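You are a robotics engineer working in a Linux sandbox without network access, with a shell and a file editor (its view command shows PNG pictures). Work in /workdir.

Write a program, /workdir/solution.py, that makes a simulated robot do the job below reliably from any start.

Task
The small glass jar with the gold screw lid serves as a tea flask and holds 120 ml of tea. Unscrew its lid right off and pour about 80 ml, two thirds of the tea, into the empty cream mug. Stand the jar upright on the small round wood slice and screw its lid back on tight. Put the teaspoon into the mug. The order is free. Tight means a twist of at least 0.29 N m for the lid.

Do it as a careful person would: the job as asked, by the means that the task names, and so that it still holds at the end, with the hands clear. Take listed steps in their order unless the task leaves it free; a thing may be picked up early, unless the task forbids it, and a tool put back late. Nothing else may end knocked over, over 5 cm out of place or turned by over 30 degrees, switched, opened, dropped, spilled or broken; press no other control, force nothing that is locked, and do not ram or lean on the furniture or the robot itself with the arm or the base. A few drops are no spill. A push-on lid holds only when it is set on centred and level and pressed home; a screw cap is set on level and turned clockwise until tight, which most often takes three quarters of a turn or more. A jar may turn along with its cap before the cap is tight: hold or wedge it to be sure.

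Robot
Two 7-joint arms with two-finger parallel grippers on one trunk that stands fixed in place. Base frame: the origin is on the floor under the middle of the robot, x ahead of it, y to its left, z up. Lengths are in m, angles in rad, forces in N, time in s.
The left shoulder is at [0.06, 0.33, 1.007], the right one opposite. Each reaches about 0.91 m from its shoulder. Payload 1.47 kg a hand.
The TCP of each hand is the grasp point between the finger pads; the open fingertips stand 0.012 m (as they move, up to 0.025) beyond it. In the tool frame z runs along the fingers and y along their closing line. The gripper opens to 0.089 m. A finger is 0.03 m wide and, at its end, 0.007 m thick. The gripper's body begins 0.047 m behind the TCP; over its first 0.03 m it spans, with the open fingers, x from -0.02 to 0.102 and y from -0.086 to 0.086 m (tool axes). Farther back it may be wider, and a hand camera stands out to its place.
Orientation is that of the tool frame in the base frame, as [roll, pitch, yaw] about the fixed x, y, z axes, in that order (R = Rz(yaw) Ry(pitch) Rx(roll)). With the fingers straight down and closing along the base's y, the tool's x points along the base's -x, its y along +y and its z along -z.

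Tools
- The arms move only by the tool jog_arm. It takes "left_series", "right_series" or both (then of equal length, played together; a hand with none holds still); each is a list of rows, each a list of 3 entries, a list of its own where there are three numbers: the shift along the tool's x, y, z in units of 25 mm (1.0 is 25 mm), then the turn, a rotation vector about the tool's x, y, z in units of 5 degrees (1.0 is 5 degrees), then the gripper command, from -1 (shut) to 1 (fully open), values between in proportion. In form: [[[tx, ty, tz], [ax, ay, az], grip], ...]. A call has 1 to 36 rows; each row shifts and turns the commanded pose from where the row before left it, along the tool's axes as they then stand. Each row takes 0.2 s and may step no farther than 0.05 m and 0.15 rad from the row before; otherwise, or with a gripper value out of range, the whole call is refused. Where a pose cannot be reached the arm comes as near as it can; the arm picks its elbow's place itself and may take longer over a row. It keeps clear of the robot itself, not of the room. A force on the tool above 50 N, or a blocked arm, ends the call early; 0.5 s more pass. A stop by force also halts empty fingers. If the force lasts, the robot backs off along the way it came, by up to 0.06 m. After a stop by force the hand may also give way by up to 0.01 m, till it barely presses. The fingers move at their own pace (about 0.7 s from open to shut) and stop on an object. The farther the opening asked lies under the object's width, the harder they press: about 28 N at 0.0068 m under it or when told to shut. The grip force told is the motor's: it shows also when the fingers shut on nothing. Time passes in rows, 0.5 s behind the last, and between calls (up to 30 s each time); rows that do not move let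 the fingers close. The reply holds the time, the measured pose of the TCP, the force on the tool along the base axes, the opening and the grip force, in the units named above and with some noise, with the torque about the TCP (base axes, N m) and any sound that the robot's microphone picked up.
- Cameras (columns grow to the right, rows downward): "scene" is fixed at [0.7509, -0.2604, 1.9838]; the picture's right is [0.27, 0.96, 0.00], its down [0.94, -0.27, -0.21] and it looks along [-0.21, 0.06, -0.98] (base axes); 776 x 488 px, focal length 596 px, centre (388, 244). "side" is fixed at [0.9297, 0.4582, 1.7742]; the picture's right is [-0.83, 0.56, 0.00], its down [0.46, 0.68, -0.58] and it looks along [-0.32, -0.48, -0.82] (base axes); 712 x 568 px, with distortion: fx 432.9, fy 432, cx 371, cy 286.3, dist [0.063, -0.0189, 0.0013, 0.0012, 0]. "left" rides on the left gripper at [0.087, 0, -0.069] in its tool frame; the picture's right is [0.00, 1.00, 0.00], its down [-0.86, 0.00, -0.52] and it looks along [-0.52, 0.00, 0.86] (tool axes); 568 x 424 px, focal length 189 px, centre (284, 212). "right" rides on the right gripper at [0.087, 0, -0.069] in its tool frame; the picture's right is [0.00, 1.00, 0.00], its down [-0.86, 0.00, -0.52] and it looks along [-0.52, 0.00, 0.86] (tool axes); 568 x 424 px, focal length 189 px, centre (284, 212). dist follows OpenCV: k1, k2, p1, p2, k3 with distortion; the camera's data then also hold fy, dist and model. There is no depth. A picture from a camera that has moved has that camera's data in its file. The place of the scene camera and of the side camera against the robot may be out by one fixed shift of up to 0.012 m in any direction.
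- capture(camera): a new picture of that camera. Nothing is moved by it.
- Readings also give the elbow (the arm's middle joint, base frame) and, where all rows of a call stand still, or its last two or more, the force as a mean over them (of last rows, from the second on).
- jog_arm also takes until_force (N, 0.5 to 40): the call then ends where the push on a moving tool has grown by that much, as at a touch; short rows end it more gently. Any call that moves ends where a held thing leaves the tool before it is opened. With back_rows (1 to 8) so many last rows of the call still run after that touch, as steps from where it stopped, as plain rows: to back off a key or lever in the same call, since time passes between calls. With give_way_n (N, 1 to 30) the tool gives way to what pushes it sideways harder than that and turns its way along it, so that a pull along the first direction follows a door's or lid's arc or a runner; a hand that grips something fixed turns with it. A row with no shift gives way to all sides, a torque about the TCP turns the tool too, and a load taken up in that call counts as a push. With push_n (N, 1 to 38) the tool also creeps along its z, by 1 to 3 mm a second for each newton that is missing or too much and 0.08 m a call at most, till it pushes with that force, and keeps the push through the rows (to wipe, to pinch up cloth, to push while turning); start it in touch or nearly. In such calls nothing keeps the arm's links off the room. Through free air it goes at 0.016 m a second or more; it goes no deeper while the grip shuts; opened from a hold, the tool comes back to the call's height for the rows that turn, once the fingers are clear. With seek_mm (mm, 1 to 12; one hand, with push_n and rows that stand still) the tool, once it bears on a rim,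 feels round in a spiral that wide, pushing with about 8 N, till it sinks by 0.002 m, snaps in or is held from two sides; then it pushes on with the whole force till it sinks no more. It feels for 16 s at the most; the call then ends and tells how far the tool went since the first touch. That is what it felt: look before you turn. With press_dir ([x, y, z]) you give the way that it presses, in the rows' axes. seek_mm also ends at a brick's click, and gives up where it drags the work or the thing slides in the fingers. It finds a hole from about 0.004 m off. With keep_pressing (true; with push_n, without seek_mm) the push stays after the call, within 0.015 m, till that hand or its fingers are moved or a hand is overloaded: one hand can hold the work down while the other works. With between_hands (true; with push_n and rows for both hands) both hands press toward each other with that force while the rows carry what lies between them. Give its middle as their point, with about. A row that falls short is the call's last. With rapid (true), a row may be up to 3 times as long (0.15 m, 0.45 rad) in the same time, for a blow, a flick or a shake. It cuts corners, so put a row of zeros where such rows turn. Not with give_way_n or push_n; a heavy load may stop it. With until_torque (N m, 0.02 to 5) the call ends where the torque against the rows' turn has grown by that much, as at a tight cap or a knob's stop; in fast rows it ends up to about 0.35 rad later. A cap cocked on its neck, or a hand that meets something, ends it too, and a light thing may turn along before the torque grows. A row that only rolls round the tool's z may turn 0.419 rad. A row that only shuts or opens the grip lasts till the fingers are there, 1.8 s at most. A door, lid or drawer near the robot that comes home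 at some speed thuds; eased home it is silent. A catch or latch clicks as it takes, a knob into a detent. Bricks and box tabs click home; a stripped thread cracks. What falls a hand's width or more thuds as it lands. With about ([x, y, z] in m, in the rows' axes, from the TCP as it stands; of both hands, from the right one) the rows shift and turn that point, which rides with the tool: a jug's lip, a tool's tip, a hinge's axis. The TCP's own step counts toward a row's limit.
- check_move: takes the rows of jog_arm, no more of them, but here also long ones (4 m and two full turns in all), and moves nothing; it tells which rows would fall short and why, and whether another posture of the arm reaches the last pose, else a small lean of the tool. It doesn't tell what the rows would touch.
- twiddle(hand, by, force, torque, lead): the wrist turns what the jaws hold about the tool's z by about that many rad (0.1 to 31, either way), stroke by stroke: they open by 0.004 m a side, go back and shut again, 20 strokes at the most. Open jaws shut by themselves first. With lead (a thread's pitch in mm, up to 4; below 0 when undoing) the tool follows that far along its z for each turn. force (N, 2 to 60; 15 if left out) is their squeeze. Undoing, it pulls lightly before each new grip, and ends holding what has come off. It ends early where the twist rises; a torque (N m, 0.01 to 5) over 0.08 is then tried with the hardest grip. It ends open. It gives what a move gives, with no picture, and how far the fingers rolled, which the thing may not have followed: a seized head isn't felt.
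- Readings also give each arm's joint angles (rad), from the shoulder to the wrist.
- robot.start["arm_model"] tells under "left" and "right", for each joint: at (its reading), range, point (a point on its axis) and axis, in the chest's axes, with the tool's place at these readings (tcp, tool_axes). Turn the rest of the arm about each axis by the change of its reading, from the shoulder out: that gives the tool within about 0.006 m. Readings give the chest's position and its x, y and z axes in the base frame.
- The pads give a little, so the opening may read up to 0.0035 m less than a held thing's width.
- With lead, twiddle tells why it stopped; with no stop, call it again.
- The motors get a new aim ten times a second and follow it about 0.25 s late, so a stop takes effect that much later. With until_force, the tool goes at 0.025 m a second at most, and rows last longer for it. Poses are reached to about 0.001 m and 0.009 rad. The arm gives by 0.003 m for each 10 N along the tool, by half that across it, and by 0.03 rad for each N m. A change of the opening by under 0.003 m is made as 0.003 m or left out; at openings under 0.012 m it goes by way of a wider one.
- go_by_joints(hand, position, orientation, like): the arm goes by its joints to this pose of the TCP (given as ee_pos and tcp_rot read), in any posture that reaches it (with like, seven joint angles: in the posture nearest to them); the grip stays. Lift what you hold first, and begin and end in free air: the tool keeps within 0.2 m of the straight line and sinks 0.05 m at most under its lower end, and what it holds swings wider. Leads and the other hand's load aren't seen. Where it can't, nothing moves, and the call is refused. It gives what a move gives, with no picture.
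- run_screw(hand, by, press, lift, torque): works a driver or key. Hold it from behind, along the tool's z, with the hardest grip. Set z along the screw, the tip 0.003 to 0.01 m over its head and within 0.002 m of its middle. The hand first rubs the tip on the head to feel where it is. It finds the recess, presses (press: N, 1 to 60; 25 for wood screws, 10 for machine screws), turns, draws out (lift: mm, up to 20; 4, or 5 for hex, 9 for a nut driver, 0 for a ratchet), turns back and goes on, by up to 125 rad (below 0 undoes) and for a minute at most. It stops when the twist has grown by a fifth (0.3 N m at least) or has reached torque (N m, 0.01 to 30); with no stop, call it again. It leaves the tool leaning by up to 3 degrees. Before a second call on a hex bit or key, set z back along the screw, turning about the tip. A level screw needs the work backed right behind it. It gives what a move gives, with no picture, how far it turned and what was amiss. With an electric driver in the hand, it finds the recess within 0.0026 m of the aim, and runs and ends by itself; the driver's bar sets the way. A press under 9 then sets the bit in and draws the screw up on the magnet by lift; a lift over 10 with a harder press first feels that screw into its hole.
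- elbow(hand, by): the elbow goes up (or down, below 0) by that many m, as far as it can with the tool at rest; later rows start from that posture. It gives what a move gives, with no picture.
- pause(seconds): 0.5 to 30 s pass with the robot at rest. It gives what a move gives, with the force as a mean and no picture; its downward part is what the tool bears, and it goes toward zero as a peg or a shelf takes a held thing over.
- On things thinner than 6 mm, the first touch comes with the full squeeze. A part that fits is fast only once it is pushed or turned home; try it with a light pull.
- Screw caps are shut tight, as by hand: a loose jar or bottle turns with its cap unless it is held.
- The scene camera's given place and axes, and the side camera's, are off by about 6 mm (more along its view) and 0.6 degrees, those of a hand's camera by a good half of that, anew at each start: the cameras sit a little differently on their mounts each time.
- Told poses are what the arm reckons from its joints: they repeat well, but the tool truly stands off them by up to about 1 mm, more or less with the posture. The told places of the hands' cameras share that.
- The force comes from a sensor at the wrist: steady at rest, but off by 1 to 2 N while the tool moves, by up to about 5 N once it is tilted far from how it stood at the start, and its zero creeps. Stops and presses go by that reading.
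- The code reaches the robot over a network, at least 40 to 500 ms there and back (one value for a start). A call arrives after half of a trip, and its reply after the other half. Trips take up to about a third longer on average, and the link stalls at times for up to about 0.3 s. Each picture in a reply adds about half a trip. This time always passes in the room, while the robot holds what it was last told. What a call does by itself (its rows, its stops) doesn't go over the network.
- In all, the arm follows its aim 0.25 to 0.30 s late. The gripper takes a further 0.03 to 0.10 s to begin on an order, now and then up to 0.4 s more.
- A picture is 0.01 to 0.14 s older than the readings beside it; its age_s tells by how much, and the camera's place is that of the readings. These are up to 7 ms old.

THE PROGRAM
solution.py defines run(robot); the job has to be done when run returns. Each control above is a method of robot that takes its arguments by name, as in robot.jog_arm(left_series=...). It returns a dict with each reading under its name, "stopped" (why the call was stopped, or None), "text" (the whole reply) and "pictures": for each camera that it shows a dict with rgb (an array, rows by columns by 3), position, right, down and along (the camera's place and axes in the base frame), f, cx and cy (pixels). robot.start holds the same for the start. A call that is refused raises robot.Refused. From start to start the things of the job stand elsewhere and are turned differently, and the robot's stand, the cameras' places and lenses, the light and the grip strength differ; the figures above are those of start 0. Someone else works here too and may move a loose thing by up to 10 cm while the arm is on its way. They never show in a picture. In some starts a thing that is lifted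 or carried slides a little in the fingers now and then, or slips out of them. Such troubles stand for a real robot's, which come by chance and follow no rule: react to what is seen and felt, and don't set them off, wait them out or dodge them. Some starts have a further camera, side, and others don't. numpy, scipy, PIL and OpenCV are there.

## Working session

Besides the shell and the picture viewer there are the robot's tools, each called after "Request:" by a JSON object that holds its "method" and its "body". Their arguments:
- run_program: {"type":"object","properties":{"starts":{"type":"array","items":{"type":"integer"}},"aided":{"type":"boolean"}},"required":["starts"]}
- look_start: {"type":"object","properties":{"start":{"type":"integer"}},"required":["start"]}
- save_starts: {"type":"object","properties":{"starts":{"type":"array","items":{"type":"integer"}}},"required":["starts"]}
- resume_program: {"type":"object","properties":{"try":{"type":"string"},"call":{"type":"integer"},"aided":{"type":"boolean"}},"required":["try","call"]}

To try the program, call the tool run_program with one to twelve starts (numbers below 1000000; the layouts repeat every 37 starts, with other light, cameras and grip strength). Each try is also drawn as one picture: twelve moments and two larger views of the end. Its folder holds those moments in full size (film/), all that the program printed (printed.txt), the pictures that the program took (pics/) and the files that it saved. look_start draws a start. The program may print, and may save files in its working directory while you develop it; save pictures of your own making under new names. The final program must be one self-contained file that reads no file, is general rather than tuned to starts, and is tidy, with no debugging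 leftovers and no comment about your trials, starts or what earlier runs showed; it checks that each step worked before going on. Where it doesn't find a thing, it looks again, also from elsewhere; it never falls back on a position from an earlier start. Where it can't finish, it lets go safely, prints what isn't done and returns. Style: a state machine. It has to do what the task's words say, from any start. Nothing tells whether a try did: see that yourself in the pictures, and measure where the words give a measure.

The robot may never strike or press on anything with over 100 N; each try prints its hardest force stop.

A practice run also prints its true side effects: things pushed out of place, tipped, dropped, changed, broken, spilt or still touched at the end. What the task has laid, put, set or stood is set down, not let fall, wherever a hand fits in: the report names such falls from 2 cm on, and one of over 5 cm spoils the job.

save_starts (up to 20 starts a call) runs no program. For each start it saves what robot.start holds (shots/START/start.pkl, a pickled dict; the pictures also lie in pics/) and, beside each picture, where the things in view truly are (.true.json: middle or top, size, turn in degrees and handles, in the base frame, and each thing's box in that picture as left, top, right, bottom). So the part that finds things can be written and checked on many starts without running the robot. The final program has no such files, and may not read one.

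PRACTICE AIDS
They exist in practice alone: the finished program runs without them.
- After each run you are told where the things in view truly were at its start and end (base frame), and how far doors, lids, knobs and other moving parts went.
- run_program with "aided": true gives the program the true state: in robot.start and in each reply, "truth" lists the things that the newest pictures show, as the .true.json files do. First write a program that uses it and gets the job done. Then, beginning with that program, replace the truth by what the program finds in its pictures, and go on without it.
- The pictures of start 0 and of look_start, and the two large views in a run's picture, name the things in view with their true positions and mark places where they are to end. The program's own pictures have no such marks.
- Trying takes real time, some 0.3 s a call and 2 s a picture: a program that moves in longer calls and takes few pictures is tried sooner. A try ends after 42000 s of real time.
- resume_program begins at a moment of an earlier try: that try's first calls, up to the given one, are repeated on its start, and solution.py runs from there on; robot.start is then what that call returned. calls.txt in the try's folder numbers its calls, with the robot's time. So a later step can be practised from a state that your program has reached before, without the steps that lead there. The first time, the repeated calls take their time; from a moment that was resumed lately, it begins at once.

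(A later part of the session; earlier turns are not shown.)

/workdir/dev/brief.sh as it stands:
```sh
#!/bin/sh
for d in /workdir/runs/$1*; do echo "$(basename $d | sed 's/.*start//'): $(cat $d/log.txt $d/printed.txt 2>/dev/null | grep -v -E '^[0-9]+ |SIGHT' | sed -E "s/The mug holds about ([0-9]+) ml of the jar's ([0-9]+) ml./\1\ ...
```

Request:
{"method": "run_program", "body": {"starts": [13,3,19,25], "aided": true}}

```text
start 13: the program ran to its end; ended at 405 s after 213 calls; force stops 0; side effects: button jar/cap on the floor; picture: runs/031_start13/film.png
truly, at the start (base frame, m): button jar middle [0.677, 0.035, 0.794], turned 135.0 degrees; mug middle [0.768, 0.306, 0.797], turned 6.0 degrees; birch slice middle [0.8, -0.145, 0.754], turned -17.0 degrees; teaspoon middle [0.643, 0.454, 0.757], turned 164.0 degrees; lid middle [0.677, 0.035, 0.834], turned 135.0 degrees
truly, at the end (base frame, m): button jar middle [0.634, 0.227, 0.794], turned -175.0 degrees; mug middle [0.768, 0.306, 0.797], turned 6.0 degrees; birch slice middle [0.8, -0.145, 0.754], turned -17.0 degrees; teaspoon middle [0.768, 0.302, 0.819], turned 178.0 degrees; bead dish middle [0.705, -0.385, 0.77], turned -90.0 degrees; plywood plaque middle [0.83, 0.56, 0.752], turned -87.0 degrees; plywood gift tag middle [0.826, 0.665, 0.752], turned -109.0 degrees
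truly, parts that move: planner front cover turns from -2 (shut) to 190 (open) degrees: 184.8 at the start, 184.8 to 184.8 on the way, 184.8 at the end; planner back cover turns from 0 (shut) to 190 (open) degrees: 184.8 at the start, 184.8 to 184.8 on the way, 184.8 at the end

start 3: the program ran to its end; ended at 455 s after 283 calls; force stops 0; side effects: button jar is still touched; picture: runs/031_start3/film.png
truly, at the start (base frame, m): button jar middle [0.804, -0.336, 0.794], turned 24.0 degrees; mug middle [0.828, -0.158, 0.797], turned 125.0 degrees; birch slice middle [0.67, -0.233, 0.754], turned -74.0 degrees; teaspoon middle [0.759, 0.122, 0.757], turned -179.0 degrees
truly, at the end (base frame, m): button jar middle [0.564, 0.42, 0.98], turned 76.0 degrees; mug middle [0.828, -0.158, 0.797], turned 125.0 degrees; birch slice middle [0.67, -0.233, 0.754], turned -74.0 degrees; teaspoon middle [0.759, 0.122, 0.757], turned -179.0 degrees; lid middle [0.579, 0.42, 1.017], turned 66.0 degrees; bead dish middle [0.755, -0.573, 0.77], turned -90.0 degrees; plywood plaque middle [0.88, 0.56, 0.752], turned -87.0 degrees
truly, parts that move: planner back cover turns from 0 (shut) to 190 (open) degrees: 184.8 at the start, 184.8 to 184.8 on the way, 184.8 at the end; planner front cover turns from -2 (shut) to 190 (open) degrees: 184.8 at the start, 184.8 to 184.8 on the way, 184.8 at the end; top left pedestal drawer slides from 0 (shut) to 393 (open) mm: 0 at the start, 0 to 0 on the way, 0 at the end

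start 19: the program ran to its end; ended at 543 s after 345 calls; force stops 0; side effects: button jar is still touched; picture: runs/031_start19/film.png
truly, at the start (base frame, m): button jar middle [0.754, -0.412, 0.794], turned 135.0 degrees; mug middle [0.691, -0.059, 0.797], turned 156.0 degrees; birch slice middle [0.707, -0.234, 0.754], turned -1.0 degrees; teaspoon middle [0.648, 0.163, 0.757], turned 14.0 degrees
truly, at the end (base frame, m): button jar middle [0.561, -0.42, 0.986], turned -105.0 degrees; mug middle [0.691, -0.059, 0.797], turned 156.0 degrees; birch slice middle [0.707, -0.234, 0.754], turned -1.0 degrees; teaspoon middle [0.648, 0.163, 0.757], turned 14.0 degrees; lid middle [0.579, -0.422, 1.022], turned 138.0 degrees; bead dish middle [0.705, -0.58, 0.77], turned -90.0 degrees; plywood plaque middle [0.83, 0.56, 0.752], turned -87.0 degrees; plywood gift tag middle [0.826, 0.665, 0.752], turned -109.0 degrees
truly, parts that move: planner back cover turns from 0 (shut) to 190 (open) degrees: 184.8 at the start, 184.8 to 184.8 on the way, 184.8 at the end; planner front cover turns from -2 (shut) to 190 (open) degrees: 184.8 at the start, 184.8 to 184.8 on the way, 184.8 at the end

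start 25: the program ran to its end; ended at 366 s after 239 calls; force stops 0; side effects: button jar is still touched; picture: runs/031_start25/film.png
truly, at the start (base frame, m): button jar middle [0.765, -0.16, 0.794], turned 167.0 degrees; mug middle [0.712, 0.038, 0.797], turned -19.0 degrees; birch slice middle [0.806, 0.264, 0.754], turned -90.0 degrees; teaspoon middle [0.724, 0.398, 0.757], turned -173.0 degrees
truly, at the end (base frame, m): button jar middle [0.56, 0.421, 0.982], turned 166.0 degrees; mug middle [0.712, 0.038, 0.797], turned -19.0 degrees; birch slice middle [0.806, 0.264, 0.754], turned -90.0 degrees; teaspoon middle [0.724, 0.398, 0.757], turned -173.0 degrees; lid middle [0.577, 0.421, 1.018], turned 157.0 degrees; bead dish middle [0.705, -0.311, 0.77], turned -90.0 degrees; plywood plaque middle [0.83, 0.61, 0.752], turned -87.0 degrees
truly, parts that move: planner back cover turns from 0 (shut) to 190 (open) degrees: 184.8 at the start, 184.8 to 184.8 on the way, 184.8 at the end; planner front cover turns from -2 (shut) to 190 (open) degrees: 184.8 at the start, 184.8 to 184.8 on the way, 184.8 at the end
```

```bash
cd /workdir; dev/brief.sh 031
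```

```text
13: 78/122ml|set_lid_on: INJECTED skew|2x tighten: the lid has not caught its thread|tighten: the lid is not on the jar|take_back: the right hand has missed the jar|7x take_back: the jar is not to be seen between the hands|Not done: screwing the lid back on tight; standing the jar on the wood slice.| seek_mm let_go 
19: 77/122ml|set_lid_on: INJECTED skew|tighten: the lid has not caught its thread|265deg 0.53Nm|INJECT [ 0.695 -0.335] 235|stand_jar: INJECTED tip|2x right_jar: the fallen jar has slipped out of the right hand|11x put_down: it found no way there; nothing moved|Not done: standing the jar on the wood slice; putting the teaspoon into the mug.| seek_mm renew_grip put_down 
25: 79/121ml|set_lid_on: INJECTED skew|268deg 0.48Nm|INJECT [0.815 0.345] 199|stand_jar: INJECTED tip|12x put_down: it found no way there; nothing moved|Not done: standing the jar on the wood slice; putting the teaspoon into the mug.| seek_mm renew_grip put_down 
3: take_jar: the jar has slipped out of the left hand|83/120ml|set_lid_on: INJECTED skew|266deg 0.53Nm|INJECT [0.84  0.445] 179|stand_jar: INJECTED tip|12x put_down: it found no way there; nothing moved|Not done: standing the jar on the wood slice; putting the teaspoon into the mug.| pass_jar_on renew_grip put_down 
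```

```bash
cd /workdir && wc -l src/*.py && cat build.sh && cat src/f_job.py
```

```text
  149 src/a_head.py
   72 src/b_view.py
  198 src/c_find.py
  158 src/d_jar.py
  164 src/e_arm.py
  831 src/f_job.py
 1572 total
#!/bin/sh
# build.sh [extra dev files]: no args = final program
cd /workdir; cat src/*.py "$@" > solution.py; python3 -c "import ast;ast.parse(open('solution.py').read())"; wc -l solution.py
# ---------------------------------------------------------------- the job

GOALS = {"pour": "pouring two thirds of the tea into the mug", "close": "screwing the lid back on tight",
         "stand": "standing the jar on the wood slice", "spoon": "putting the teaspoon into the mug"}
TRIES = 8  # troubles after which a goal is given up
TEA, SERVING, SERVING_MARGIN = 120.0, 80.0, 6.0  # ml
TEA_LAG = 8.5  # ml more than the tilt alone keeps back are still in the jar when the stream has thinned out
STATION = np.array([0.66, 0.20, 0.93])  # the jar's foot while both hands work on it; y is toward the lid hand
BODY_GRIP_HEIGHT, BODY_GRIP_LEAN, CARRYING_TILT = 0.026, 96, 25
LIFT = 0.14  # carries the jar over the mug
TRAVEL_HEIGHT = 0.96
STROKE, SHORT_STROKE = 155, 40  # degrees that the lid hand can roll either way, with and without room to pass
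LEAST_THREAD = 200  # degrees; a twist that rises sooner is not that of a tight lid
SNUG_TWIST, TIGHT_TWIST, FULL_TWIST = 0.15, 0.35, 0.47  # N m
CENTRED = 0.012  # how far the jar may be off the middle of what is under it
AROUND_LID, AROUND_SPOON = 0.076, 0.022  # openings
HEADING_OFFSETS = np.array([0, 20, -20, 40, -40, 60, -60, 80, -80])
POUR_ROLLS = np.array([0, 20, -20, 32, -32, 45, -45])
LOOKOUTS = [[(0.56, 0.15), (0.56, 0.42)], [(0.70, 0.13), (0.72, 0.33), (0.66, 0.55), (0.45, 0.36)]]


class Places(dict):
    def __missing__(self, name):
        raise Trouble(f"the {name} has not been found")


class Job:
    """Each state is a method that returns the next state. A state that meets trouble leads to recover."""

    def __init__(self, robot):
        readings = dict(robot.start)
        self.robot, self.arms = robot, [Arm(robot, hand, readings) for hand in HANDS]
        self.lid_arm, self.pour_arm = self.arms
        self.places, self.headings, self.desk_map = Places(), {}, None
        self.handle_heading = self.pour_heading = self.pour_roll = self.lean = 0.0
        self.jar_in_hand = self.grip_on_lid = self.grip_on_spoon = self.rest = None
        self.tea, self.pours, self.lid_off, self.screwed = TEA, 0, False, LEAST_THREAD
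        self.goal, self.done, self.troubles = "pour", {"close"}, Counter()

    @property
    def carrier(self):
        return next((arm for arm in (self.lid_arm, self.pour_arm) if arm.holding), None)

    # ------------------------------------------------------------ looking

    def nearest_arm(self, point):
        return min(self.arms, key=lambda arm: gap(point, arm.shoulder))

    @staticmethod
    def go_to_lookout(arm, spot=LOOKOUTS[0][-1]):
        arm.travel(Pose(np.array([spot[0], arm.side * spot[1], 1.0]), tool_axes(0, 35)))

    @staticmethod
    def look_down_at(arm, point):
        heading = arm.heading_to(point)
        reach = np.clip(gap(point, arm.shoulder) - 0.085, 0.4, 0.8)
        place = at_height(arm.shoulder + reach * toward(heading), TRAVEL_HEIGHT)
        arm.travel(Pose(place, tool_axes(heading, 30 if reach < 0.7 else 37)))
        return arm.look()

    def note(self, name, sighting):
        self.places[name], self.headings[name] = sighting.place, sighting.heading

    def refresh(self, name, view, leeway=0.02):
        """Take a thing's place from a closer view, and return how far that lies from the one held so far."""
        before = self.places[name]
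        sighting = sight([view], name, before, 0.12)
        if sighting.fit < SURE_FIT[name]:
            sighting = sight([view], name, before, 0.01)
        if sighting.fit < LIKELY_FIT:
            raise Trouble(f"the {name} is not where it was")
        self.note(name, sighting)
        if gap(sighting.place, before) > leeway:
            raise Trouble(f"the {name} has moved")
        return sighting.place - before

    def check_still_covered(self, name, view):
        """A thing that should be hidden under the jar must not show anywhere else."""
        sighting = sight([view], name, self.places[name], 0.12)
        if sighting.fit > SURE_FIT[name] and gap(sighting.place, self.places[name]) > CENTRED:
            self.note(name, sighting)
            raise Trouble(f"the {name} has moved")

    def pick_out(self, name, views, arms):
        """A sure sighting or None. Doubtful matches, near the last known place or anywhere, get a closer look."""
        candidates = [sight(views, name)]
        if name in self.places:
            candidates += [sight(views, name, at_height(self.places[name], DESK), 0.12)]
        for sighting in candidates:
            enough = SURE_FIT[name]
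            if LIKELY_FIT < sighting.fit < enough + 0.08:
                arm = min(arms, key=lambda each: gap(sighting.place, each.shoulder))
                views.append(self.look_down_at(arm, sighting.place))
                self.go_to_lookout(arm)
                sighting = sight(views[-1:], name, sighting.place, 0.05)
                if is_washed_out(views[-1], sighting.place):
                    enough = WASHED_OUT_FIT
            if sighting.fit > enough:
                return sighting
        return None

    def search(self, names, arms):
        """Look over the desk, from more places if need be, and note where things are. Returns the views."""
        views, missing = [], list(names)
        for spots in LOOKOUTS:
            for arm, spot in itertools.product(arms, spots):
                self.go_to_lookout(arm, spot)
                views.append(arm.look())
            for name in list(missing):
                sighting = self.pick_out(name, views, arms)
                if sighting:
                    self.note(name, sighting)
                    missing.remove(name)
            if not missing:
                break
        for name in missing:
            self.places.pop(name, None)
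        return views

    def see_jar(self, guesses, *outlines):
        """The pour hand's view with the jar blanked out, and the pose that these outlines show in it."""
        view = self.pour_arm.look()
        pose, fit = max((fit_jar(view, guess, *outlines) for guess in guesses), key=lambda result: result[1])
        if fit < OUTLINE_FIT:
            raise Trouble("the jar is not to be seen between the hands")
        view.hide((view.tool.inverse() @ pose).points(JAR_HULL))
        return view, pose

    def watch_jar(self):
        """See how the jar sits in the pour hand, where it may have slid or swung."""
        tool = self.pour_arm.pose
        guesses = [tool @ turned([0, 1, 0], swing) @ self.jar_in_hand for swing in (0, 18, -18)]
        if self.lid_off:
            view, jar = self.see_jar(guesses, collar_outline, mouth_outline)
        else:
            view, jar = self.see_jar(guesses[:1], collar_outline, lid_outline)
        self.jar_in_hand = tool.inverse() @ jar
        return view

    def look_past_jar(self):
        view = self.carrier.look()
        view.hide(lid_grip(np.zeros(3), 0, self.lean).inverse().points(JAR_HULL))
        return view

    # ------------------------------------------------------------ planning

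    def room(self, pose, opening, with_jar=False, hollow=0.0):
        """How far a hand at pose stays from the mug, its handle and, if asked, the jar."""
        points, mug = pose.points(hand_points(opening)), self.places["mug"]
        rooms = [clearance(points, mug, MUG_RADIUS, MUG_HEIGHT, hollow)]
        rooms += [clearance(points, mug + out * toward(self.handle_heading), 0.01, MUG_HEIGHT - 0.01)
                  for out in (0.05, 0.068)]
        if with_jar and "jar" in self.places:
            rooms.append(clearance(points, self.places["jar"], JAR_RADIUS, LID_TOP + SLICE_HEIGHT))
        return min(rooms)

    def can_reach_down(self, arm, pose, opening=AROUND_SPOON):
        return (self.room(pose, opening, with_jar=True) > 0.006
                and arm.posture(self.above(arm, pose), pose.moved(UP * 0.05), pose) is not None)

    def lid_grips(self, arm, *feet):
        """The least lean that serves for the jar at all these places, and the grip at each; None if there is none."""
        def grip_at(foot, lean, room):
            headings = arm.heading_to(foot) + np.roll(HEADING_OFFSETS, -self.troubles[self.goal])
            grips = (lid_grip(foot, heading, lean) for heading in headings)
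            return next((grip for grip in grips if self.room(grip, AROUND_LID) > room
                         and arm.posture(grip.moved(UP * LIFT), grip) is not None), None)

        for room, lean in itertools.product((0.015, 0.005), range(0, 51, 5)):
            grips = [grip_at(foot, lean, room) for foot in feet]
            if all(grips):
                return lean, grips
        return None

    def carrying_grip(self, foot):
        """The grip for the carried jar at foot, with the lean that it is held at; None if there is none."""
        arm = self.carrier
        grips = [lid_grip(foot, heading, self.lean) for heading in arm.heading_to(foot) + HEADING_OFFSETS]
        return next((grip for room, grip in itertools.product((0.015, 0.004), grips)
                     if self.room(grip, AROUND_LID) > room and arm.can_follow([grip.moved(UP * LIFT), grip])), None)

    def free_spot(self, radius, *arms):
        """The place nearest to these arms with bare desk all round and room for the hand."""
        points, bare = self.desk_map
        for name, size in (("mug", 0.1), ("slice", 0.04), ("spoon", 0.07), ("jar", 0.07)):
            if name in self.places:
                bare = np.minimum(bare, gap(points, self.places[name]) - size)
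        points = points[bare > radius]
        if not len(points):
            raise Trouble("there is no free place on the desk")
        return points[np.argmin(np.max([gap(points, arm.shoulder) for arm in arms], axis=0))]

    def spot_for_both(self):
        return self.free_spot(0.055, *self.arms)

    def share_out_hands(self):
        """The pour hand has to reach the mug; the lid hand had best reach both jar and slice."""
        def cost(pair):
            lid_arm, pour_arm = pair
            stretch = gap(self.places["mug"], pour_arm.shoulder)
            feet = [self.places[name] for name in ("jar", "slice") if name in self.places]
            relays = sum(self.lid_grips(lid_arm, foot) is None for foot in feet)
            return relays + stretch * (1 if stretch < 0.85 else 100)

        self.lid_arm, self.pour_arm = min(itertools.permutations(self.arms), key=cost)

    def station(self, tilt=0.0):
        foot = STATION * [1, self.lid_arm.side, 1]
        return Pose(foot, turn(UP, self.pour_arm.heading_to(foot)) @ turn([0, 1, 0], tilt))

    def station_grip(self, foot):
        """The lid hand's leaning grip at the station, turned to keep clear of the other hand's camera."""
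        heading = self.pour_arm.heading_to(foot) - self.lid_arm.side * (80 + 0.8 * self.lean)
        return lid_grip(foot, heading, self.lean)

    def body_grip(self, back=0.0):
        """The pour hand's grip at the station, or a pose short of it. Far back it points down, to spare the wrist."""
        rise, lean = (0.02, 68) if back > 0.1 else (0, BODY_GRIP_LEAN)
        return self.station() @ Pose(np.array([-back, 0, BODY_GRIP_HEIGHT + rise]), tool_axes(0, lean))

    def held_jar(self):
        return self.pour_arm.pose @ self.jar_in_hand

    def pour_grip(self, jar):
        return jar @ self.jar_in_hand.inverse()

    def pouring(self, tilt, back=0.0):
        """The pour hand's pose with the jar's lip over the mug, as low as the jar's side allows.

        The first trickle clings to the glass, so the lip starts beyond the mug's middle.
        Rolling the hand round to the jar's side takes it to a far mug.
        """
        height = MUG_HEIGHT + np.interp(tilt, [25, 50, 60, 70, 80, 90], [0.11, 0.068, 0.05, 0.037, 0.028, 0.021])
        beyond = np.interp(tilt, [66, 78], [0.01, 0.001]) - back
        lip = self.places["mug"] + UP * height + beyond * toward(self.pour_heading)
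        return self.pour_grip(tipped_jar(lip, self.pour_heading, tilt) @ turned(UP, self.pour_roll))

    @staticmethod
    def above(arm, pose):
        """Clear over a pose near the desk; drawn in where the arm is near the end of its reach."""
        drawn_in = np.clip(gap(pose.place, arm.shoulder) - 0.65, 0, 0.035)
        return pose.raised_to(TRAVEL_HEIGHT - 0.02).moved(-drawn_in * toward(arm.heading_to(pose.place)))

    # ------------------------------------------------------------ states: getting the jar

    def calibrate(self):
        for arm in self.arms:
            arm.grip(FULL_OPENING)
            views = [arm.look()]
            self.go_to_lookout(arm)
            arm.mount = arm.mount + mount_error(views + [arm.look()])
        return self.survey

    def survey(self):
        slice_before = self.places.get("slice")
        names = ["mug", "spoon"] + ["jar"] * (not self.lid_off) + ["slice"] * ("stand" not in self.done)
        views = self.search(names, self.arms)
        self.desk_map = bare_desk(views)
        wood, jar = self.places.get("slice", slice_before), self.places.get("jar")
        apart = np.inf if wood is None or jar is None else gap(jar, wood)
        if apart < SLICE_RADIUS + 2 * JAR_RADIUS:
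            self.places.update(slice=wood, jar=jar + UP * SLICE_HEIGHT * (apart < SLICE_RADIUS))
        if apart > CENTRED:
            self.done.discard("stand")
        arm = self.nearest_arm(self.places["mug"])
        view = self.look_down_at(arm, self.places["mug"])
        self.go_to_lookout(arm)
        self.refresh("mug", view)
        self.handle_heading = handle_heading(views + [view, view], self.places["mug"])
        if "spoon" not in self.places and spoon_in_mug(view, self.places["mug"]) > IN_MUG_FIT:
            self.done.add("spoon")
        return self.decide

    def take_jar(self):
        """Lift the jar by its lid. Where the hand that needs it can't reach it, the other one passes it on."""
        jar = self.places.get("jar")
        if jar is None:
            return self.right_jar
        if self.goal == "stand":
            arm, onward = self.nearest_arm(self.places["slice"]), [self.places["slice"]]
        else:
            self.share_out_hands()
            arm, onward = self.lid_arm, []
        plan, after = self.lid_grips(arm, jar, *onward), self.decide
        if plan is None:
            arm = self.nearest_arm(jar)
            plan, after = self.lid_grips(arm, jar, self.spot_for_both()), self.pass_jar_on
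        if plan is None:
            raise Trouble("the jar is out of reach")
        self.lean, grip = plan[0], plan[1][0]
        arm.travel(grip.moved(UP * LIFT), grip)
        grip = grip.moved(self.refresh("jar", arm.look()))
        arm.move(grip.moved(UP * 0.03))
< truncated lines 305-543 >
...   jar = self.held_jar()
        lip = np.maximum(jar.points(LIP), [-1, -1, TRAVEL_HEIGHT])
        carried = tipped_jar(lip, heading_of(jar.axes[:, 1]) - 90, CARRYING_TILT)
        self.pour_arm.move(self.pour_grip(carried), step=0.02, step_angle=0.08)

    def return_to_station(self):
        if gap(self.held_jar().place, self.station().place) > 0.03:
            self.lift_open_jar()
            self.pour_arm.move(self.pour_grip(self.station(CARRYING_TILT)), step=0.02, step_angle=0.07)
        self.pour_arm.move(self.pour_grip(self.station()), step_angle=0.08)

    def approach_mug(self):
        arm, back = self.pour_arm, 0.1 + 0.02 * self.troubles["pour"]
        self.park_lid_hand()
        self.lift_open_jar()
        for self.pour_roll, offset in itertools.product(arm.side * POUR_ROLLS, 0.75 * HEADING_OFFSETS):
            self.pour_heading = arm.heading_to(self.places["mug"]) + offset - 1.5 * self.pour_roll
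            way = [self.pouring(CARRYING_TILT, back), self.pouring(42, back), self.pouring(50), self.pouring(88)]
            if (arm.posture(way[-1]) is not None
                    and arm.can_follow(way + way[::-1] + [self.pour_grip(self.station(CARRYING_TILT))])):
                arm.move(*way[:2], step=0.02, step_angle=0.07)
                self.refresh("mug", self.watch_jar())
                return self.pour
        raise Trouble("the mug is out of the pour hand's reach")

    def pour(self):
        """Tip the jar as far as leaves a third in it, then gauge the tea in the mug; pour again if it is short."""
        arm, serving = self.pour_arm, (SERVING + self.tea * SERVING / TEA) / 2
        brink = tilt_that_keeps(self.tea) - 12
        steepest = tilt_that_keeps(self.tea - serving - TEA_LAG - 3 * min(self.pours, 2))
        arm.settle(self.pouring(brink), step=0.012, step_angle=0.05)
        self.check_still_covered("mug", self.watch_jar())
        tilts = np.r_[np.linspace(brink, steepest - 9, 5), steepest - np.array([6, 3] + [0] * 16),
                      np.arange(steepest - 8, 50, -8)]
        self.pours += 1
        arm.move(*map(self.pouring, tilts), step=0.04, step_angle=0.145)
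        arm.move(self.pouring(58, 0.088), step=0.02)
        view = self.watch_jar()
        self.refresh("mug", view)
        poured = tea_in_mug(view, self.places["mug"]) or 0
        print(f"The mug holds about {poured:.0f} ml of the jar's {self.tea:.0f} ml.")
        if poured < serving - SERVING_MARGIN and self.pours < 3:
            return self.pour
        if abs(poured - serving) < 2 * SERVING_MARGIN:
            self.done.add("pour")
        else:
            self.troubles["pour"] = TRIES
        return self.decide

    # ------------------------------------------------------------ states: putting the jar down

    def take_back(self):
        """Pass the jar back to the lid hand, leaning as its next place needs."""
        arm = self.lid_arm
        plan = self.lid_grips(arm, self.places["slice"]) if "slice" in self.places else None
        self.lean = (plan or self.lid_grips(arm, self.spot_for_both()) or [0])[0]
        self.return_to_station()
        self.release_lid(0)
        self.level_jar()
        grip = self.station_grip(self.held_jar().place)
        arm.move(grip.moved(UP * 0.025), step_angle=0.14)
        self.close_on(arm, grip, "jar")
        if not self.lid_off and "close" not in self.done:
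            self.pull_at_lid()
            if self.lid_off:
                arm.load = "lid"
                raise Trouble("the lid does not bear the jar")
        self.withdraw(self.pour_arm)
        return self.decide

    def set_jar_down(self, grip, foot):
        """Lower the jar till it stands, let go (anew if it follows a finger), and see that it stands at foot."""
        arm = self.carrier
        if not arm.move(grip.moved(-UP * 0.02), step=0.002, until_force=4):
            raise Trouble("nothing bears the jar")
        self.places["jar"] = foot
        held_at = sight([arm.look()], "jar", foot, 0.02).place
        arm.grip(AROUND_LID)
        for _ in range(2):
            if self.lid_off or gap(sight([arm.look()], "jar", foot, 0.02).place, held_at) < 0.005:
                break
            arm.grasp("jar")
            arm.grip(AROUND_LID)
        arm.move(grip.moved(UP * (LIFT - SLICE_HEIGHT)))
        arm.grip(FULL_OPENING)
        view = self.look_down_at(arm, foot)
        self.go_to_lookout(arm)
        if not self.lid_off:
            self.refresh("jar", view, CENTRED)
        return view

    def pass_jar_on(self):
        foot = self.spot_for_both()
        grip = self.carrying_grip(foot)
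        if grip is None:
            return self.let_go
        self.carrier.move(grip.moved(UP * LIFT), grip.moved(UP * 0.025))
        self.set_jar_down(grip, foot)
        return self.decide

    def stand_jar(self):
        arm = self.carrier
        grip = self.carrying_grip(self.places["slice"]) if "slice" in self.places else None
        if grip is None:
            return self.pass_jar_on
        back = 0.1 + 0.02 * self.troubles["stand"]
        arm.move(grip.moved(UP * LIFT - back * np.cross(UP, grip.axes[:, 1])))
        grip = grip.moved(self.refresh("slice", self.look_past_jar()))
        arm.settle(grip.moved(UP * LIFT), grip.moved(UP * (SLICE_HEIGHT + 0.025)))
        self.check_still_covered("slice", self.look_past_jar())
        view = self.set_jar_down(grip.moved(UP * SLICE_HEIGHT), self.places["slice"] + UP * SLICE_HEIGHT)
        view.hide(view.tool.inverse().points(self.places["jar"] + JAR_HULL))
        self.check_still_covered("slice", view)
        self.done.add("stand")
        return self.decide

    # ------------------------------------------------------------ states: the spoon

    def spoon_pose(self):
        return Pose(self.places["spoon"], turn(UP, self.headings["spoon"]))

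    def spoon_grips(self, arm, spoon, for_mug):
        """The grips (in the spoon's axes) that an arm can take, best first. Only some of them suit the mug."""
        headings, rolls = ((180,), (0, 6, -6)) if for_mug else ((180, 0), range(-24, 25, 6))
        options = itertools.product(headings, (0, 8, 16, 24, 32, -10, -20), rolls)
        for heading, lean, roll in sorted(options, key=lambda option: abs(option[1]) + 3 * abs(option[2])):
            axes = turn([1, 0, 0], roll) @ tool_axes(heading, lean)
            lowest = FINGER_HALF_WIDTH * abs(axes[2, 0]) + 0.01 * abs(axes[2, 1])
            grip = Pose([-0.021 if for_mug else -0.005, 0, lowest] - finger_reach(AROUND_SPOON) * axes[:, 2], axes)
            if self.can_reach_down(arm, spoon @ grip):
                yield grip

    def handy_place(self, arm, grip):
        """The tool pose that lays the spoon ready for a hand that reaches the mug; None if there is none."""
        taker = arm if gap(self.places["mug"], arm.shoulder) < 0.8 else self.nearest_arm(self.places["mug"])
        spot = self.free_spot(0.08, arm, taker)
        headings = taker.heading_to(spot) + 180 + np.array(sorted(range(-160, 181, 20), key=abs))
        spoons = (Pose(spot, turn(UP, heading)) for heading in headings)
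        return next((spoon @ grip for spoon in spoons if self.can_reach_down(arm, spoon @ grip)
                     and any(self.spoon_grips(taker, spoon, for_mug=True))), None)

    def spoon_release(self, arm, grip):
        """The tool pose that has the spoon deepest in the mug, slanting as it will lean, and one over it; or None."""
        mug = self.places["mug"]
        for drop, off, slant in itertools.product(np.arange(0.006, 0.04, 0.003), (0, 25, -25, 50, -50), (26, 21, 16)):
            heading = arm.heading_to(mug) + off
            axes = turn(UP, heading + 180) @ turn([0, 1, 0], 90 - slant)
            tip = mug - 0.022 * toward(heading) + UP * (MUG_FLOOR + drop)
            pose = Pose(tip - axes @ SPOON_TIP, axes) @ grip
            over = pose.moved(UP * (MUG_HEIGHT + 0.03) + 0.015 * toward(heading))
            if self.room(pose, 0.014, True, MUG_INNER_RADIUS) > 0.004 and arm.posture(over, pose) is not None:
                return pose, over
        return None

    def spoon_plan(self):
        """An arm, its grip and, if that grip can't take the spoon into the mug, where to lay it for a better one."""
        arms = sorted(self.arms, key=lambda each: gap(self.places["spoon"], each.shoulder))
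        for arm in arms:
            for grip in self.spoon_grips(arm, self.spoon_pose(), for_mug=True):
                if self.spoon_release(arm, grip):
                    return arm, grip, None
        for grip in self.spoon_grips(arms[0], self.spoon_pose(), for_mug=False):
            handy = self.handy_place(arms[0], grip)
            if handy:
                return arms[0], grip, handy
        raise Trouble("the spoon can't be reached")

    def take_spoon(self):
        arm, self.grip_on_spoon, handy = self.spoon_plan()
        pose = self.spoon_pose() @ self.grip_on_spoon
        arm.travel(self.above(arm, pose), pose)
        self.refresh("spoon", arm.look())
        pose = self.spoon_pose() @ self.grip_on_spoon
        arm.asked_opening = AROUND_SPOON
        arm.settle(pose.moved(UP * 0.05), pose.moved(UP * 0.02))
        on_desk = arm.move(pose.moved(-UP * 0.006), step=0.0015, until_force=3)
        arm.move(arm.pose.moved(UP * 0.0005) if on_desk else pose)
        self.rest = handy or pose
        arm.grasp("spoon")
        arm.move(pose.moved(UP * 0.05), self.above(arm, pose), step=0.015)
        return self.put_down if handy else self.put_spoon_in

    def put_spoon_in(self):
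        arm = self.carrier
        self.refresh("mug", self.look_down_at(arm, self.places["mug"]), 0.15)
        release = self.spoon_release(arm, self.grip_on_spoon)
        if release is None:
            raise Trouble("the mug is out of reach with the spoon")
        pose, over = release
        arm.travel(over, pose)
        if arm.move(pose, step=0.005, until_force=3) and not arm.is_at(pose, 0.025, 0.1):
            raise Trouble("the spoon met something on its way into the mug")
        arm.grip(0.018)
        out = -0.04 * pose.axes[:, 2]
        arm.move(arm.pose.moved(out + UP * 0.01), over.moved(out), step=0.01)
        arm.grip(FULL_OPENING)
        view = self.look_down_at(arm, self.places["mug"])
        self.go_to_lookout(arm)
        if spoon_in_mug(view, self.places["mug"]) < IN_MUG_FIT:
            raise Trouble("the spoon is not to be seen in the mug")
        self.done.add("spoon")
        return self.decide

    # ------------------------------------------------------------ states: choosing, recovering and ending

    def withdraw(self, arm):
        """Open a hand, take it clear of what is near, and park it."""
        pose = arm.pose
        arm.grip(min(arm.width + 0.02, FULL_OPENING))
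        if pose.place[2] < TRAVEL_HEIGHT - 0.04:
            out = pose.moved(-0.06 * pose.axes[:, 2])
            arm.move(out, self.above(arm, out), step=0.015)
        elif pose.axes[2, 2] > -0.2:
            arm.move(self.body_grip(0.07), self.body_grip(0.12))
        arm.grip(FULL_OPENING)
        self.go_to_lookout(arm)

    def put_down(self):
        """Put the spoon or the fallen jar where it was planned to rest, to be taken anew."""
        arm, pose = self.carrier, self.rest
        self.troubles[self.goal] += 1
        arm.travel(self.above(arm, pose), pose)
        arm.move(pose.moved(UP * 0.05), pose.moved(UP * 0.025))
        arm.move(pose.moved(-UP * 0.01), step=0.002, until_force=3)
        self.withdraw(arm)
        return self.survey

    def let_go(self):
        """Set down on a free place what a hand can't take any further."""
        arm = self.carrier
        if arm.holding in ("spoon", "fallen jar"):
            return self.put_down
        if self.pour_arm.holding == "glass" and not (self.lid_off and arm.holding == "lid"):
            self.return_to_station()
            self.release_lid(0)
            self.park_lid_hand()
            arm = self.pour_arm
        spot = self.free_spot(0.042, arm)
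        lean = np.degrees(np.arccos(-arm.pose.axes[2, 2]))
        over = Pose(at_height(spot, 0.99), tool_axes(arm.heading_to(spot), min(lean, 84)))
        arm.move(over, step=0.02, step_angle=0.08)
        if not arm.move(over.raised_to(DESK), step=0.005, until_force=4):
            raise Trouble(f"nothing bears the {arm.load}")
        self.withdraw(arm)
        return self.decide if self.carrier or not self.goal else self.survey

    def recover(self):
        """Get the hands into free air; with both of them empty, look at everything anew."""
        if self.pour_arm.holding == "glass":
            return self.decide
        for arm in (self.pour_arm, self.lid_arm):
            if not arm.holding:
                self.withdraw(arm)
            elif arm.pose.place[2] < TRAVEL_HEIGHT - 0.04:
                arm.move(arm.pose.moved(UP * 0.04), self.above(arm, arm.pose).raised_to(0.985))
        return self.decide if self.carrier else self.survey

    def next_step(self):
        """The state that leads on toward the present goal from what the hands hold, or None if there is none."""
        held = self.carrier and self.carrier.holding
        if self.pour_arm.holding == "glass" and self.goal != "spoon":
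            if self.goal == "stand":
                return self.let_go if self.lid_off and held == "lid" else self.take_back
            if self.lid_off and held != "lid" and self.troubles[self.goal] < TRIES // 2:
                return self.fetch_lid
            if self.goal == "pour":
                return self.approach_mug if self.lid_off else self.unscrew
            if self.lid_off:
                return self.set_lid_on if held == "lid" else None
            return self.tighten
        if self.goal == "spoon" or held == "fallen jar":
            return self.let_go if held else self.take_spoon
        if held == "jar":
            if self.goal == "stand":
                return self.stand_jar
            return self.hand_over if self.carrier is self.lid_arm else self.pass_jar_on
        return self.take_jar if "close" in self.done else None

    def decide(self):
        for self.goal in GOALS:
            if self.goal not in self.done and self.troubles[self.goal] < TRIES and self.next_step():
                return self.next_step()
        self.goal = None
        return self.let_go if self.carrier else None

    def run(self):
        state = self.calibrate
        while state and self.troubles[None] < TRIES:
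            try:
                state = state()
            except (Trouble, self.robot.Refused) as trouble:
                print(f"Trouble in {state.__name__}: {trouble}")
                self.troubles[self.goal] += 1
                state = self.recover if self.troubles[self.goal] <= TRIES else self.decide
        undone = [text for goal, text in GOALS.items() if goal not in self.done]
        print(f"Not done: {'; '.join(undone)}." if undone else "The job is done.")


def run(robot):
    Job(robot).run()
```

```bash
cd /workdir && cat src/a_head.py src/e_arm.py
```

```text
"""Serve tea from a screw-top jar: open it, pour, close it, stand it on the wood slice, add the spoon.

One hand (the lid hand) lifts the jar by its lid and passes it to the other (the
pour hand), which holds the glass while the lid is turned and does the pouring.
Everything is found with the two hand cameras. Job is the state machine.
"""
import itertools
from collections import Counter, namedtuple

import cv2
import numpy as np
from scipy.spatial.transform import Rotation

HANDS = ("left", "right")
UP = np.array([0.0, 0.0, 1.0])

# Sizes in m. The heights of a thing count from its foot.
DESK = 0.75
JAR_RADIUS, JAR_INNER_RADIUS, JAR_FLOOR = 0.0335, 0.0315, 0.003
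COLLAR_RADIUS, COLLAR_HALF, COLLAR_HEIGHT = 0.0283, 0.0015, 0.072
MOUTH_RADIUS, MOUTH_HALF, MOUTH_HEIGHT, NECK_INNER_RADIUS = 0.025, 0.0007, 0.088, 0.0232
LID_RADIUS, LID_HEIGHT, LID_TOP = 0.029, 0.015, 0.091
MUG_RADIUS, MUG_INNER_RADIUS, MUG_FLOOR, MUG_HEIGHT = 0.039, 0.035, 0.0065, 0.095
SLICE_RADIUS, SLICE_HEIGHT = 0.030, 0.008
SPOON_TIP = np.array([0.07, 0, 0.011])  # from the desk under its middle, x toward the bowl
FULL_OPENING, FINGER_HALF_WIDTH = 0.089, 0.015
CAMERA_CORNER = np.array([0.112, 0, -0.065])  # the outer front edge of a hand's camera, in tool axes


class Trouble(Exception):
    """A step did not work out."""


# ---------------------------------------------------------------- geometry

class Pose(namedtuple("Pose", "place axes")):
    def moved(self, shift):
        return Pose(self.place + shift, self.axes)

    def raised_to(self, z):
        return Pose(at_height(self.place, z), self.axes)

    def points(self, local):
        return self.place + np.asarray(local) @ self.axes.T

    def inverse(self):
        return Pose(-self.axes.T @ self.place, self.axes.T)

    def __matmul__(self, other):
        return Pose(self.points(other.place), self.axes @ other.axes)

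    def way_to(self, other):
        """Shift and rotation vector, in base axes, that lead to another pose."""
        return other.place - self.place, Rotation.from_matrix(other.axes @ self.axes.T).as_rotvec()


def unit(vector):
    return np.asarray(vector, float) / np.linalg.norm(vector)


def turn(axis, degrees):
    return Rotation.from_rotvec(np.radians(degrees) * np.asarray(axis, float)).as_matrix()


def turned(axis, degrees):
    return Pose(np.zeros(3), turn(axis, degrees))


def toward(heading):
    """Level unit vector(s) for heading(s) in degrees."""
    angle = np.radians(heading)
    return np.stack([np.cos(angle), np.sin(angle), 0 * angle], -1)


def wrapped(degrees):
    return (degrees + 180) % 360 - 180


def heading_of(vector):
    return np.degrees(np.arctan2(vector[1], vector[0]))


def gap(a, b):
    """Level distance between points."""
    return np.linalg.norm((np.asarray(a) - b)[..., :2], axis=-1)


def at_height(point, z):
    return np.array([point[0], point[1], z])


def tool_axes(heading, lean=0.0):
    """Fingers down, then leaned to point along heading, with the camera on the far or upper side."""
    ahead = toward(heading)
    side = np.cross(ahead, UP)
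    return turn(side, lean) @ np.column_stack([ahead, side, -UP])


def finger_reach(opening):
    """How far the fingertips stand beyond the TCP."""
    return np.interp(opening, [0, 0.03, 0.058, 0.075, FULL_OPENING], [0.0245, 0.025, 0.022, 0.018, 0.012])


def hand_points(opening):
    """Points that outline the gripper and its camera, in tool axes."""
    tip, pad, knuckle = finger_reach(opening), opening / 2, 0.06 + 0.3 * opening
    points = [grid(np.linspace(-0.04, 0.04, 5), np.linspace(-0.05, 0.05, 5), [-0.055, -0.1]).reshape(-1, 3),
              grid([-0.058, 0.06, 0.085, 0.112], [-0.025, 0, 0.025], [-0.065, -0.1]).reshape(-1, 3)]
    depths = [-0.05, tip - 0.048, tip - 0.036, tip - 0.012, tip]
    for z in np.linspace(-0.05, tip, 14):
        half_width = np.interp(z, depths, [0.02, 0.02, 0.016, 0.016, 0.015])
        outer = np.interp(z, depths, [knuckle, pad + 0.032, pad + 0.015, pad + 0.012, pad + 0.007])
        across = np.linspace(pad, outer, 5)
        points.append(grid([-half_width, 0, half_width], np.r_[across, -across], [z]).reshape(-1, 3))
    return np.vstack(points)


def clearance(points, foot, radius, height, hollow=0.0):
    """Least distance from points to an upright cylinder or tube that stands on the desk."""
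    distance = gap(points, foot)
    aside = np.maximum(distance - radius, hollow - distance)
    return np.hypot(np.maximum(aside, 0), np.maximum(points[..., 2] - DESK - height, 0)).min()


def steps_along(start, poses, step, step_angle):
    """Poses in even steps on straight lines through the given ones."""
    for pose in poses:
        shift, rotation = start.way_to(pose)
        count = int(max(np.linalg.norm(shift) / step, np.linalg.norm(rotation) / step_angle)) + 1
        for share in np.arange(1, count + 1) / count:
            yield Pose(start.place + share * shift, Rotation.from_rotvec(share * rotation).as_matrix() @ start.axes)
        start = pose


def grid(*ranges):
    return np.stack(np.meshgrid(*ranges, indexing="ij"), -1)


def maximise(score, start, span, steps, rounds):
    """Coarse-to-fine grid search. score takes rows of parameters and the present grid step."""
    best, span = np.asarray(start, float), np.asarray(span, float)
    for count in [steps] + [5] * rounds:
        trials = best + grid(*[np.linspace(-1, 1, count)] * len(best)).reshape(-1, len(best)) * span
        span = span * 2 / (count - 1)
        values = score(trials, span[0])
        best = trials[np.argmax(values)]
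    return best, values.max()


# ---------------------------------------------------------------- one arm

# The jar held by its lid is "jar"; held by its body it is "glass".
LOAD_WIDTHS = {"jar": (0.045, 0.0615), "lid": (0.054, 0.0615), "glass": (0.06, 0.071), "fallen jar": (0.06, 0.071),
               "spoon": (0.0008, 0.03)}


class Arm:
    """Kinematics, motion, gripper and camera of one arm. readings is shared and kept up to date by both."""

    def __init__(self, robot, hand, readings):
        self.robot, self.hand, self.readings = robot, hand, readings
        model, chest = robot.start["arm_model"][hand], np.array(robot.start["chest position"])
        self.zero, self.limits = np.array(model["at"]), np.array(model["range"]).T + [[0.05], [-0.05]]
        self.pivots, self.joint_axes = chest + model["point"], np.array([unit(axis) for axis in model["axis"]])
        self.zero_pose = Pose(chest + model["tcp"], Rotation.from_matrix(np.transpose(model["tool_axes"])).as_matrix())
        self.shoulder, self.side = self.pivots[0], np.sign(self.pivots[0][1])
        self.mount = self.pose.inverse().points(robot.start["pictures"][hand]["position"])
        self.asked_opening, self.load = FULL_OPENING, None

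    @property
    def pose(self):
        return Pose(self.reading("ee_pos"), Rotation.from_euler("xyz", self.reading("tcp_rot")).as_matrix())

    @property
    def width(self):
        return float(self.reading("grip_width"))

    def reading(self, name):
        return np.array(self.readings[f"{self.hand}_{name}"])

    def heading_to(self, point):
        return heading_of(point - self.shoulder)

    def kinematics(self, joints):
        """Tool pose and Jacobian; turns are weighted by a lever of 0.3 m."""
        chain, pivots, axes = Pose(np.zeros(3), np.eye(3)), [], []
        turns = Rotation.from_rotvec(self.joint_axes * (joints - self.zero)[:, None]).as_matrix()
        for pivot, axis, rotation in zip(self.pivots, self.joint_axes, turns):
            pivots.append(chain.points(pivot))
            axes.append(chain.axes @ axis)
            chain = chain @ Pose(pivot - rotation @ pivot, rotation)
        pose = chain @ self.zero_pose
        return pose, np.hstack([np.cross(axes, pose.place - pivots), 0.3 * np.array(axes)]).T

    def solve(self, pose, joints, weights=1.0):
        """Joint angles near the given ones that reach pose, and how freely the arm moves there (0: out of reach)."""
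        for _ in range(30):
            now, jacobian = self.kinematics(joints)
            shift, rotation = now.way_to(pose)
            error = np.r_[shift, 0.3 * rotation]
            if np.linalg.norm(error) < 3e-4:
                return joints, np.linalg.svd(jacobian, compute_uv=False)[-1]
            jacobian = jacobian * weights
            change = weights * (jacobian.T @ np.linalg.solve(jacobian @ jacobian.T + 1e-4 * np.eye(6), error))
            joints = np.clip(joints + change * min(1, 0.4 / np.abs(change).max()), *self.limits)
        return joints, 0.0

    def posture(self, pose, *onward):
        """An elbow-up posture for pose from which the onward poses are within easy reach, or None."""
        heading = self.heading_to(pose.place - 0.3 * pose.axes[:, 2])
        roll = wrapped(heading_of(pose.axes[:, 1]) + 90 - heading)
        sense = np.sign(self.joint_axes[0][2])
        for wrist in (np.clip(roll, -150, 150), -150 * np.sign(roll))[:1 + (abs(roll) > 120)]:
            seed = np.array([sense * np.radians(heading), 0.5, 0, 1.5, 0, 0.8, -sense * np.radians(wrist)])
            joints, freedom = self.solve(pose, seed, np.array([1, 1, 0.1, 1, 1, 1, 1]))
            if freedom > 0.04 and all(self.solve(other, joints)[1] > 0.04 for other in onward):
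                return joints
        return None

    def can_follow(self, poses):
        """Whether the arm can be led through poses from where it stands, with no joint whipping round."""
        joints = self.reading("joint angles")
        for pose in steps_along(self.pose, poses, 0.01, 0.03):
            before, (joints, freedom) = joints, self.solve(pose, joints)
            if freedom == 0 or np.abs(joints - before).max() > 0.2:
                return False
        return True

    def check_load(self):
        if self.load and not self.holding:
            lost, self.load = self.load, None
            raise Trouble(f"the {lost} has slipped out of the {self.hand} hand")

    def call(self, control, **arguments):
        """Use a control of the robot, making sure before and after that the hand still has its load."""
        self.check_load()
        reply = control(**arguments)
        self.readings.update(reply)
        self.check_load()
        return reply

    def jog(self, rows, **options):
        """Play rows. Tells whether a touch, twist or search that was asked for ended them."""
        grip = float(2 * self.asked_opening / FULL_OPENING - 1)
        series = [[(shift / 0.025).tolist(), (np.degrees(spin) / 5).tolist(), grip] for shift, spin in rows]
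        for first in range(0, len(series), 36):
            options[f"{self.hand}_series"] = series[first:first + 36]
            stopped = self.call(self.robot.jog_arm, **options)["stopped"]
            if stopped and ("asked" in stopped or "seek_mm" in options):
                return True
            if stopped:
                raise Trouble(stopped)
        return False

    def move(self, *poses, step=0.025, step_angle=0.12, **options):
        """Lead the tool through poses, and make sure that it arrives unless a touch or twist stops it."""
        path = [self.pose, *steps_along(self.pose, poses, step, step_angle)]
        touched = self.jog([np.array(a.way_to(b)) @ a.axes for a, b in zip(path, path[1:])], **options)
        if not touched and not self.is_at(poses[-1], 0.015, 0.08):
            raise Trouble(f"the {self.hand} hand fell short")
        return touched

    def is_at(self, pose, distance, angle):
        shift, rotation = self.pose.way_to(pose)
        return np.linalg.norm(shift) < distance and np.linalg.norm(rotation) < angle

    def settle(self, *poses, **options):
        """Like move, but also takes out what error is left."""
        touched = self.move(*poses, **options)
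        if not touched and not self.is_at(poses[-1], 0.0008, 0.008):
            self.move(poses[-1])
        return touched

    def travel(self, pose, *onward):
        """Go through free air to pose, in a posture that suits the onward poses."""
        joints = self.posture(pose, *onward)
        if joints is None:
            raise Trouble(f"a place is out of the {self.hand} hand's reach")
        try:
            self.call(self.robot.go_by_joints, hand=self.hand, position=pose.place.tolist(), like=joints.tolist(),
                      orientation=Rotation.from_matrix(pose.axes).as_euler("xyz").tolist())
        except self.robot.Refused:
            if not self.can_follow([pose]):
                raise
            self.move(pose)
        if self.readings["stopped"] or not self.is_at(pose, 0.015, 0.08):
            raise Trouble(self.readings["stopped"] or f"the {self.hand} hand fell short")

    def grip(self, opening):
        """Set the fingers. They first ease off a wide load, which might cling to a pad and be dragged along."""
        easing = self.width + np.array([0.0035, 0.007]) if self.holding not in (None, "spoon") else []
        self.load = None
        for self.asked_opening in [*easing, opening]:
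            self.jog(np.zeros((1, 2, 3)))

    def grasp(self, load):
        self.grip(0)
        self.load = load
        if not self.holding:
            self.load = None
            raise Trouble(f"the {self.hand} hand has missed the {load}")

    @property
    def holding(self):
        """The load, while the fingers are still shut on something of its width."""
        narrowest, widest = LOAD_WIDTHS.get(self.load, (0, 0))
        return self.load if narrowest < self.width < widest else None

    def look(self):
        picture = self.robot.capture(camera=self.hand)["pictures"][self.hand]
        return View(picture, self.pose, self.width, self.mount)
```

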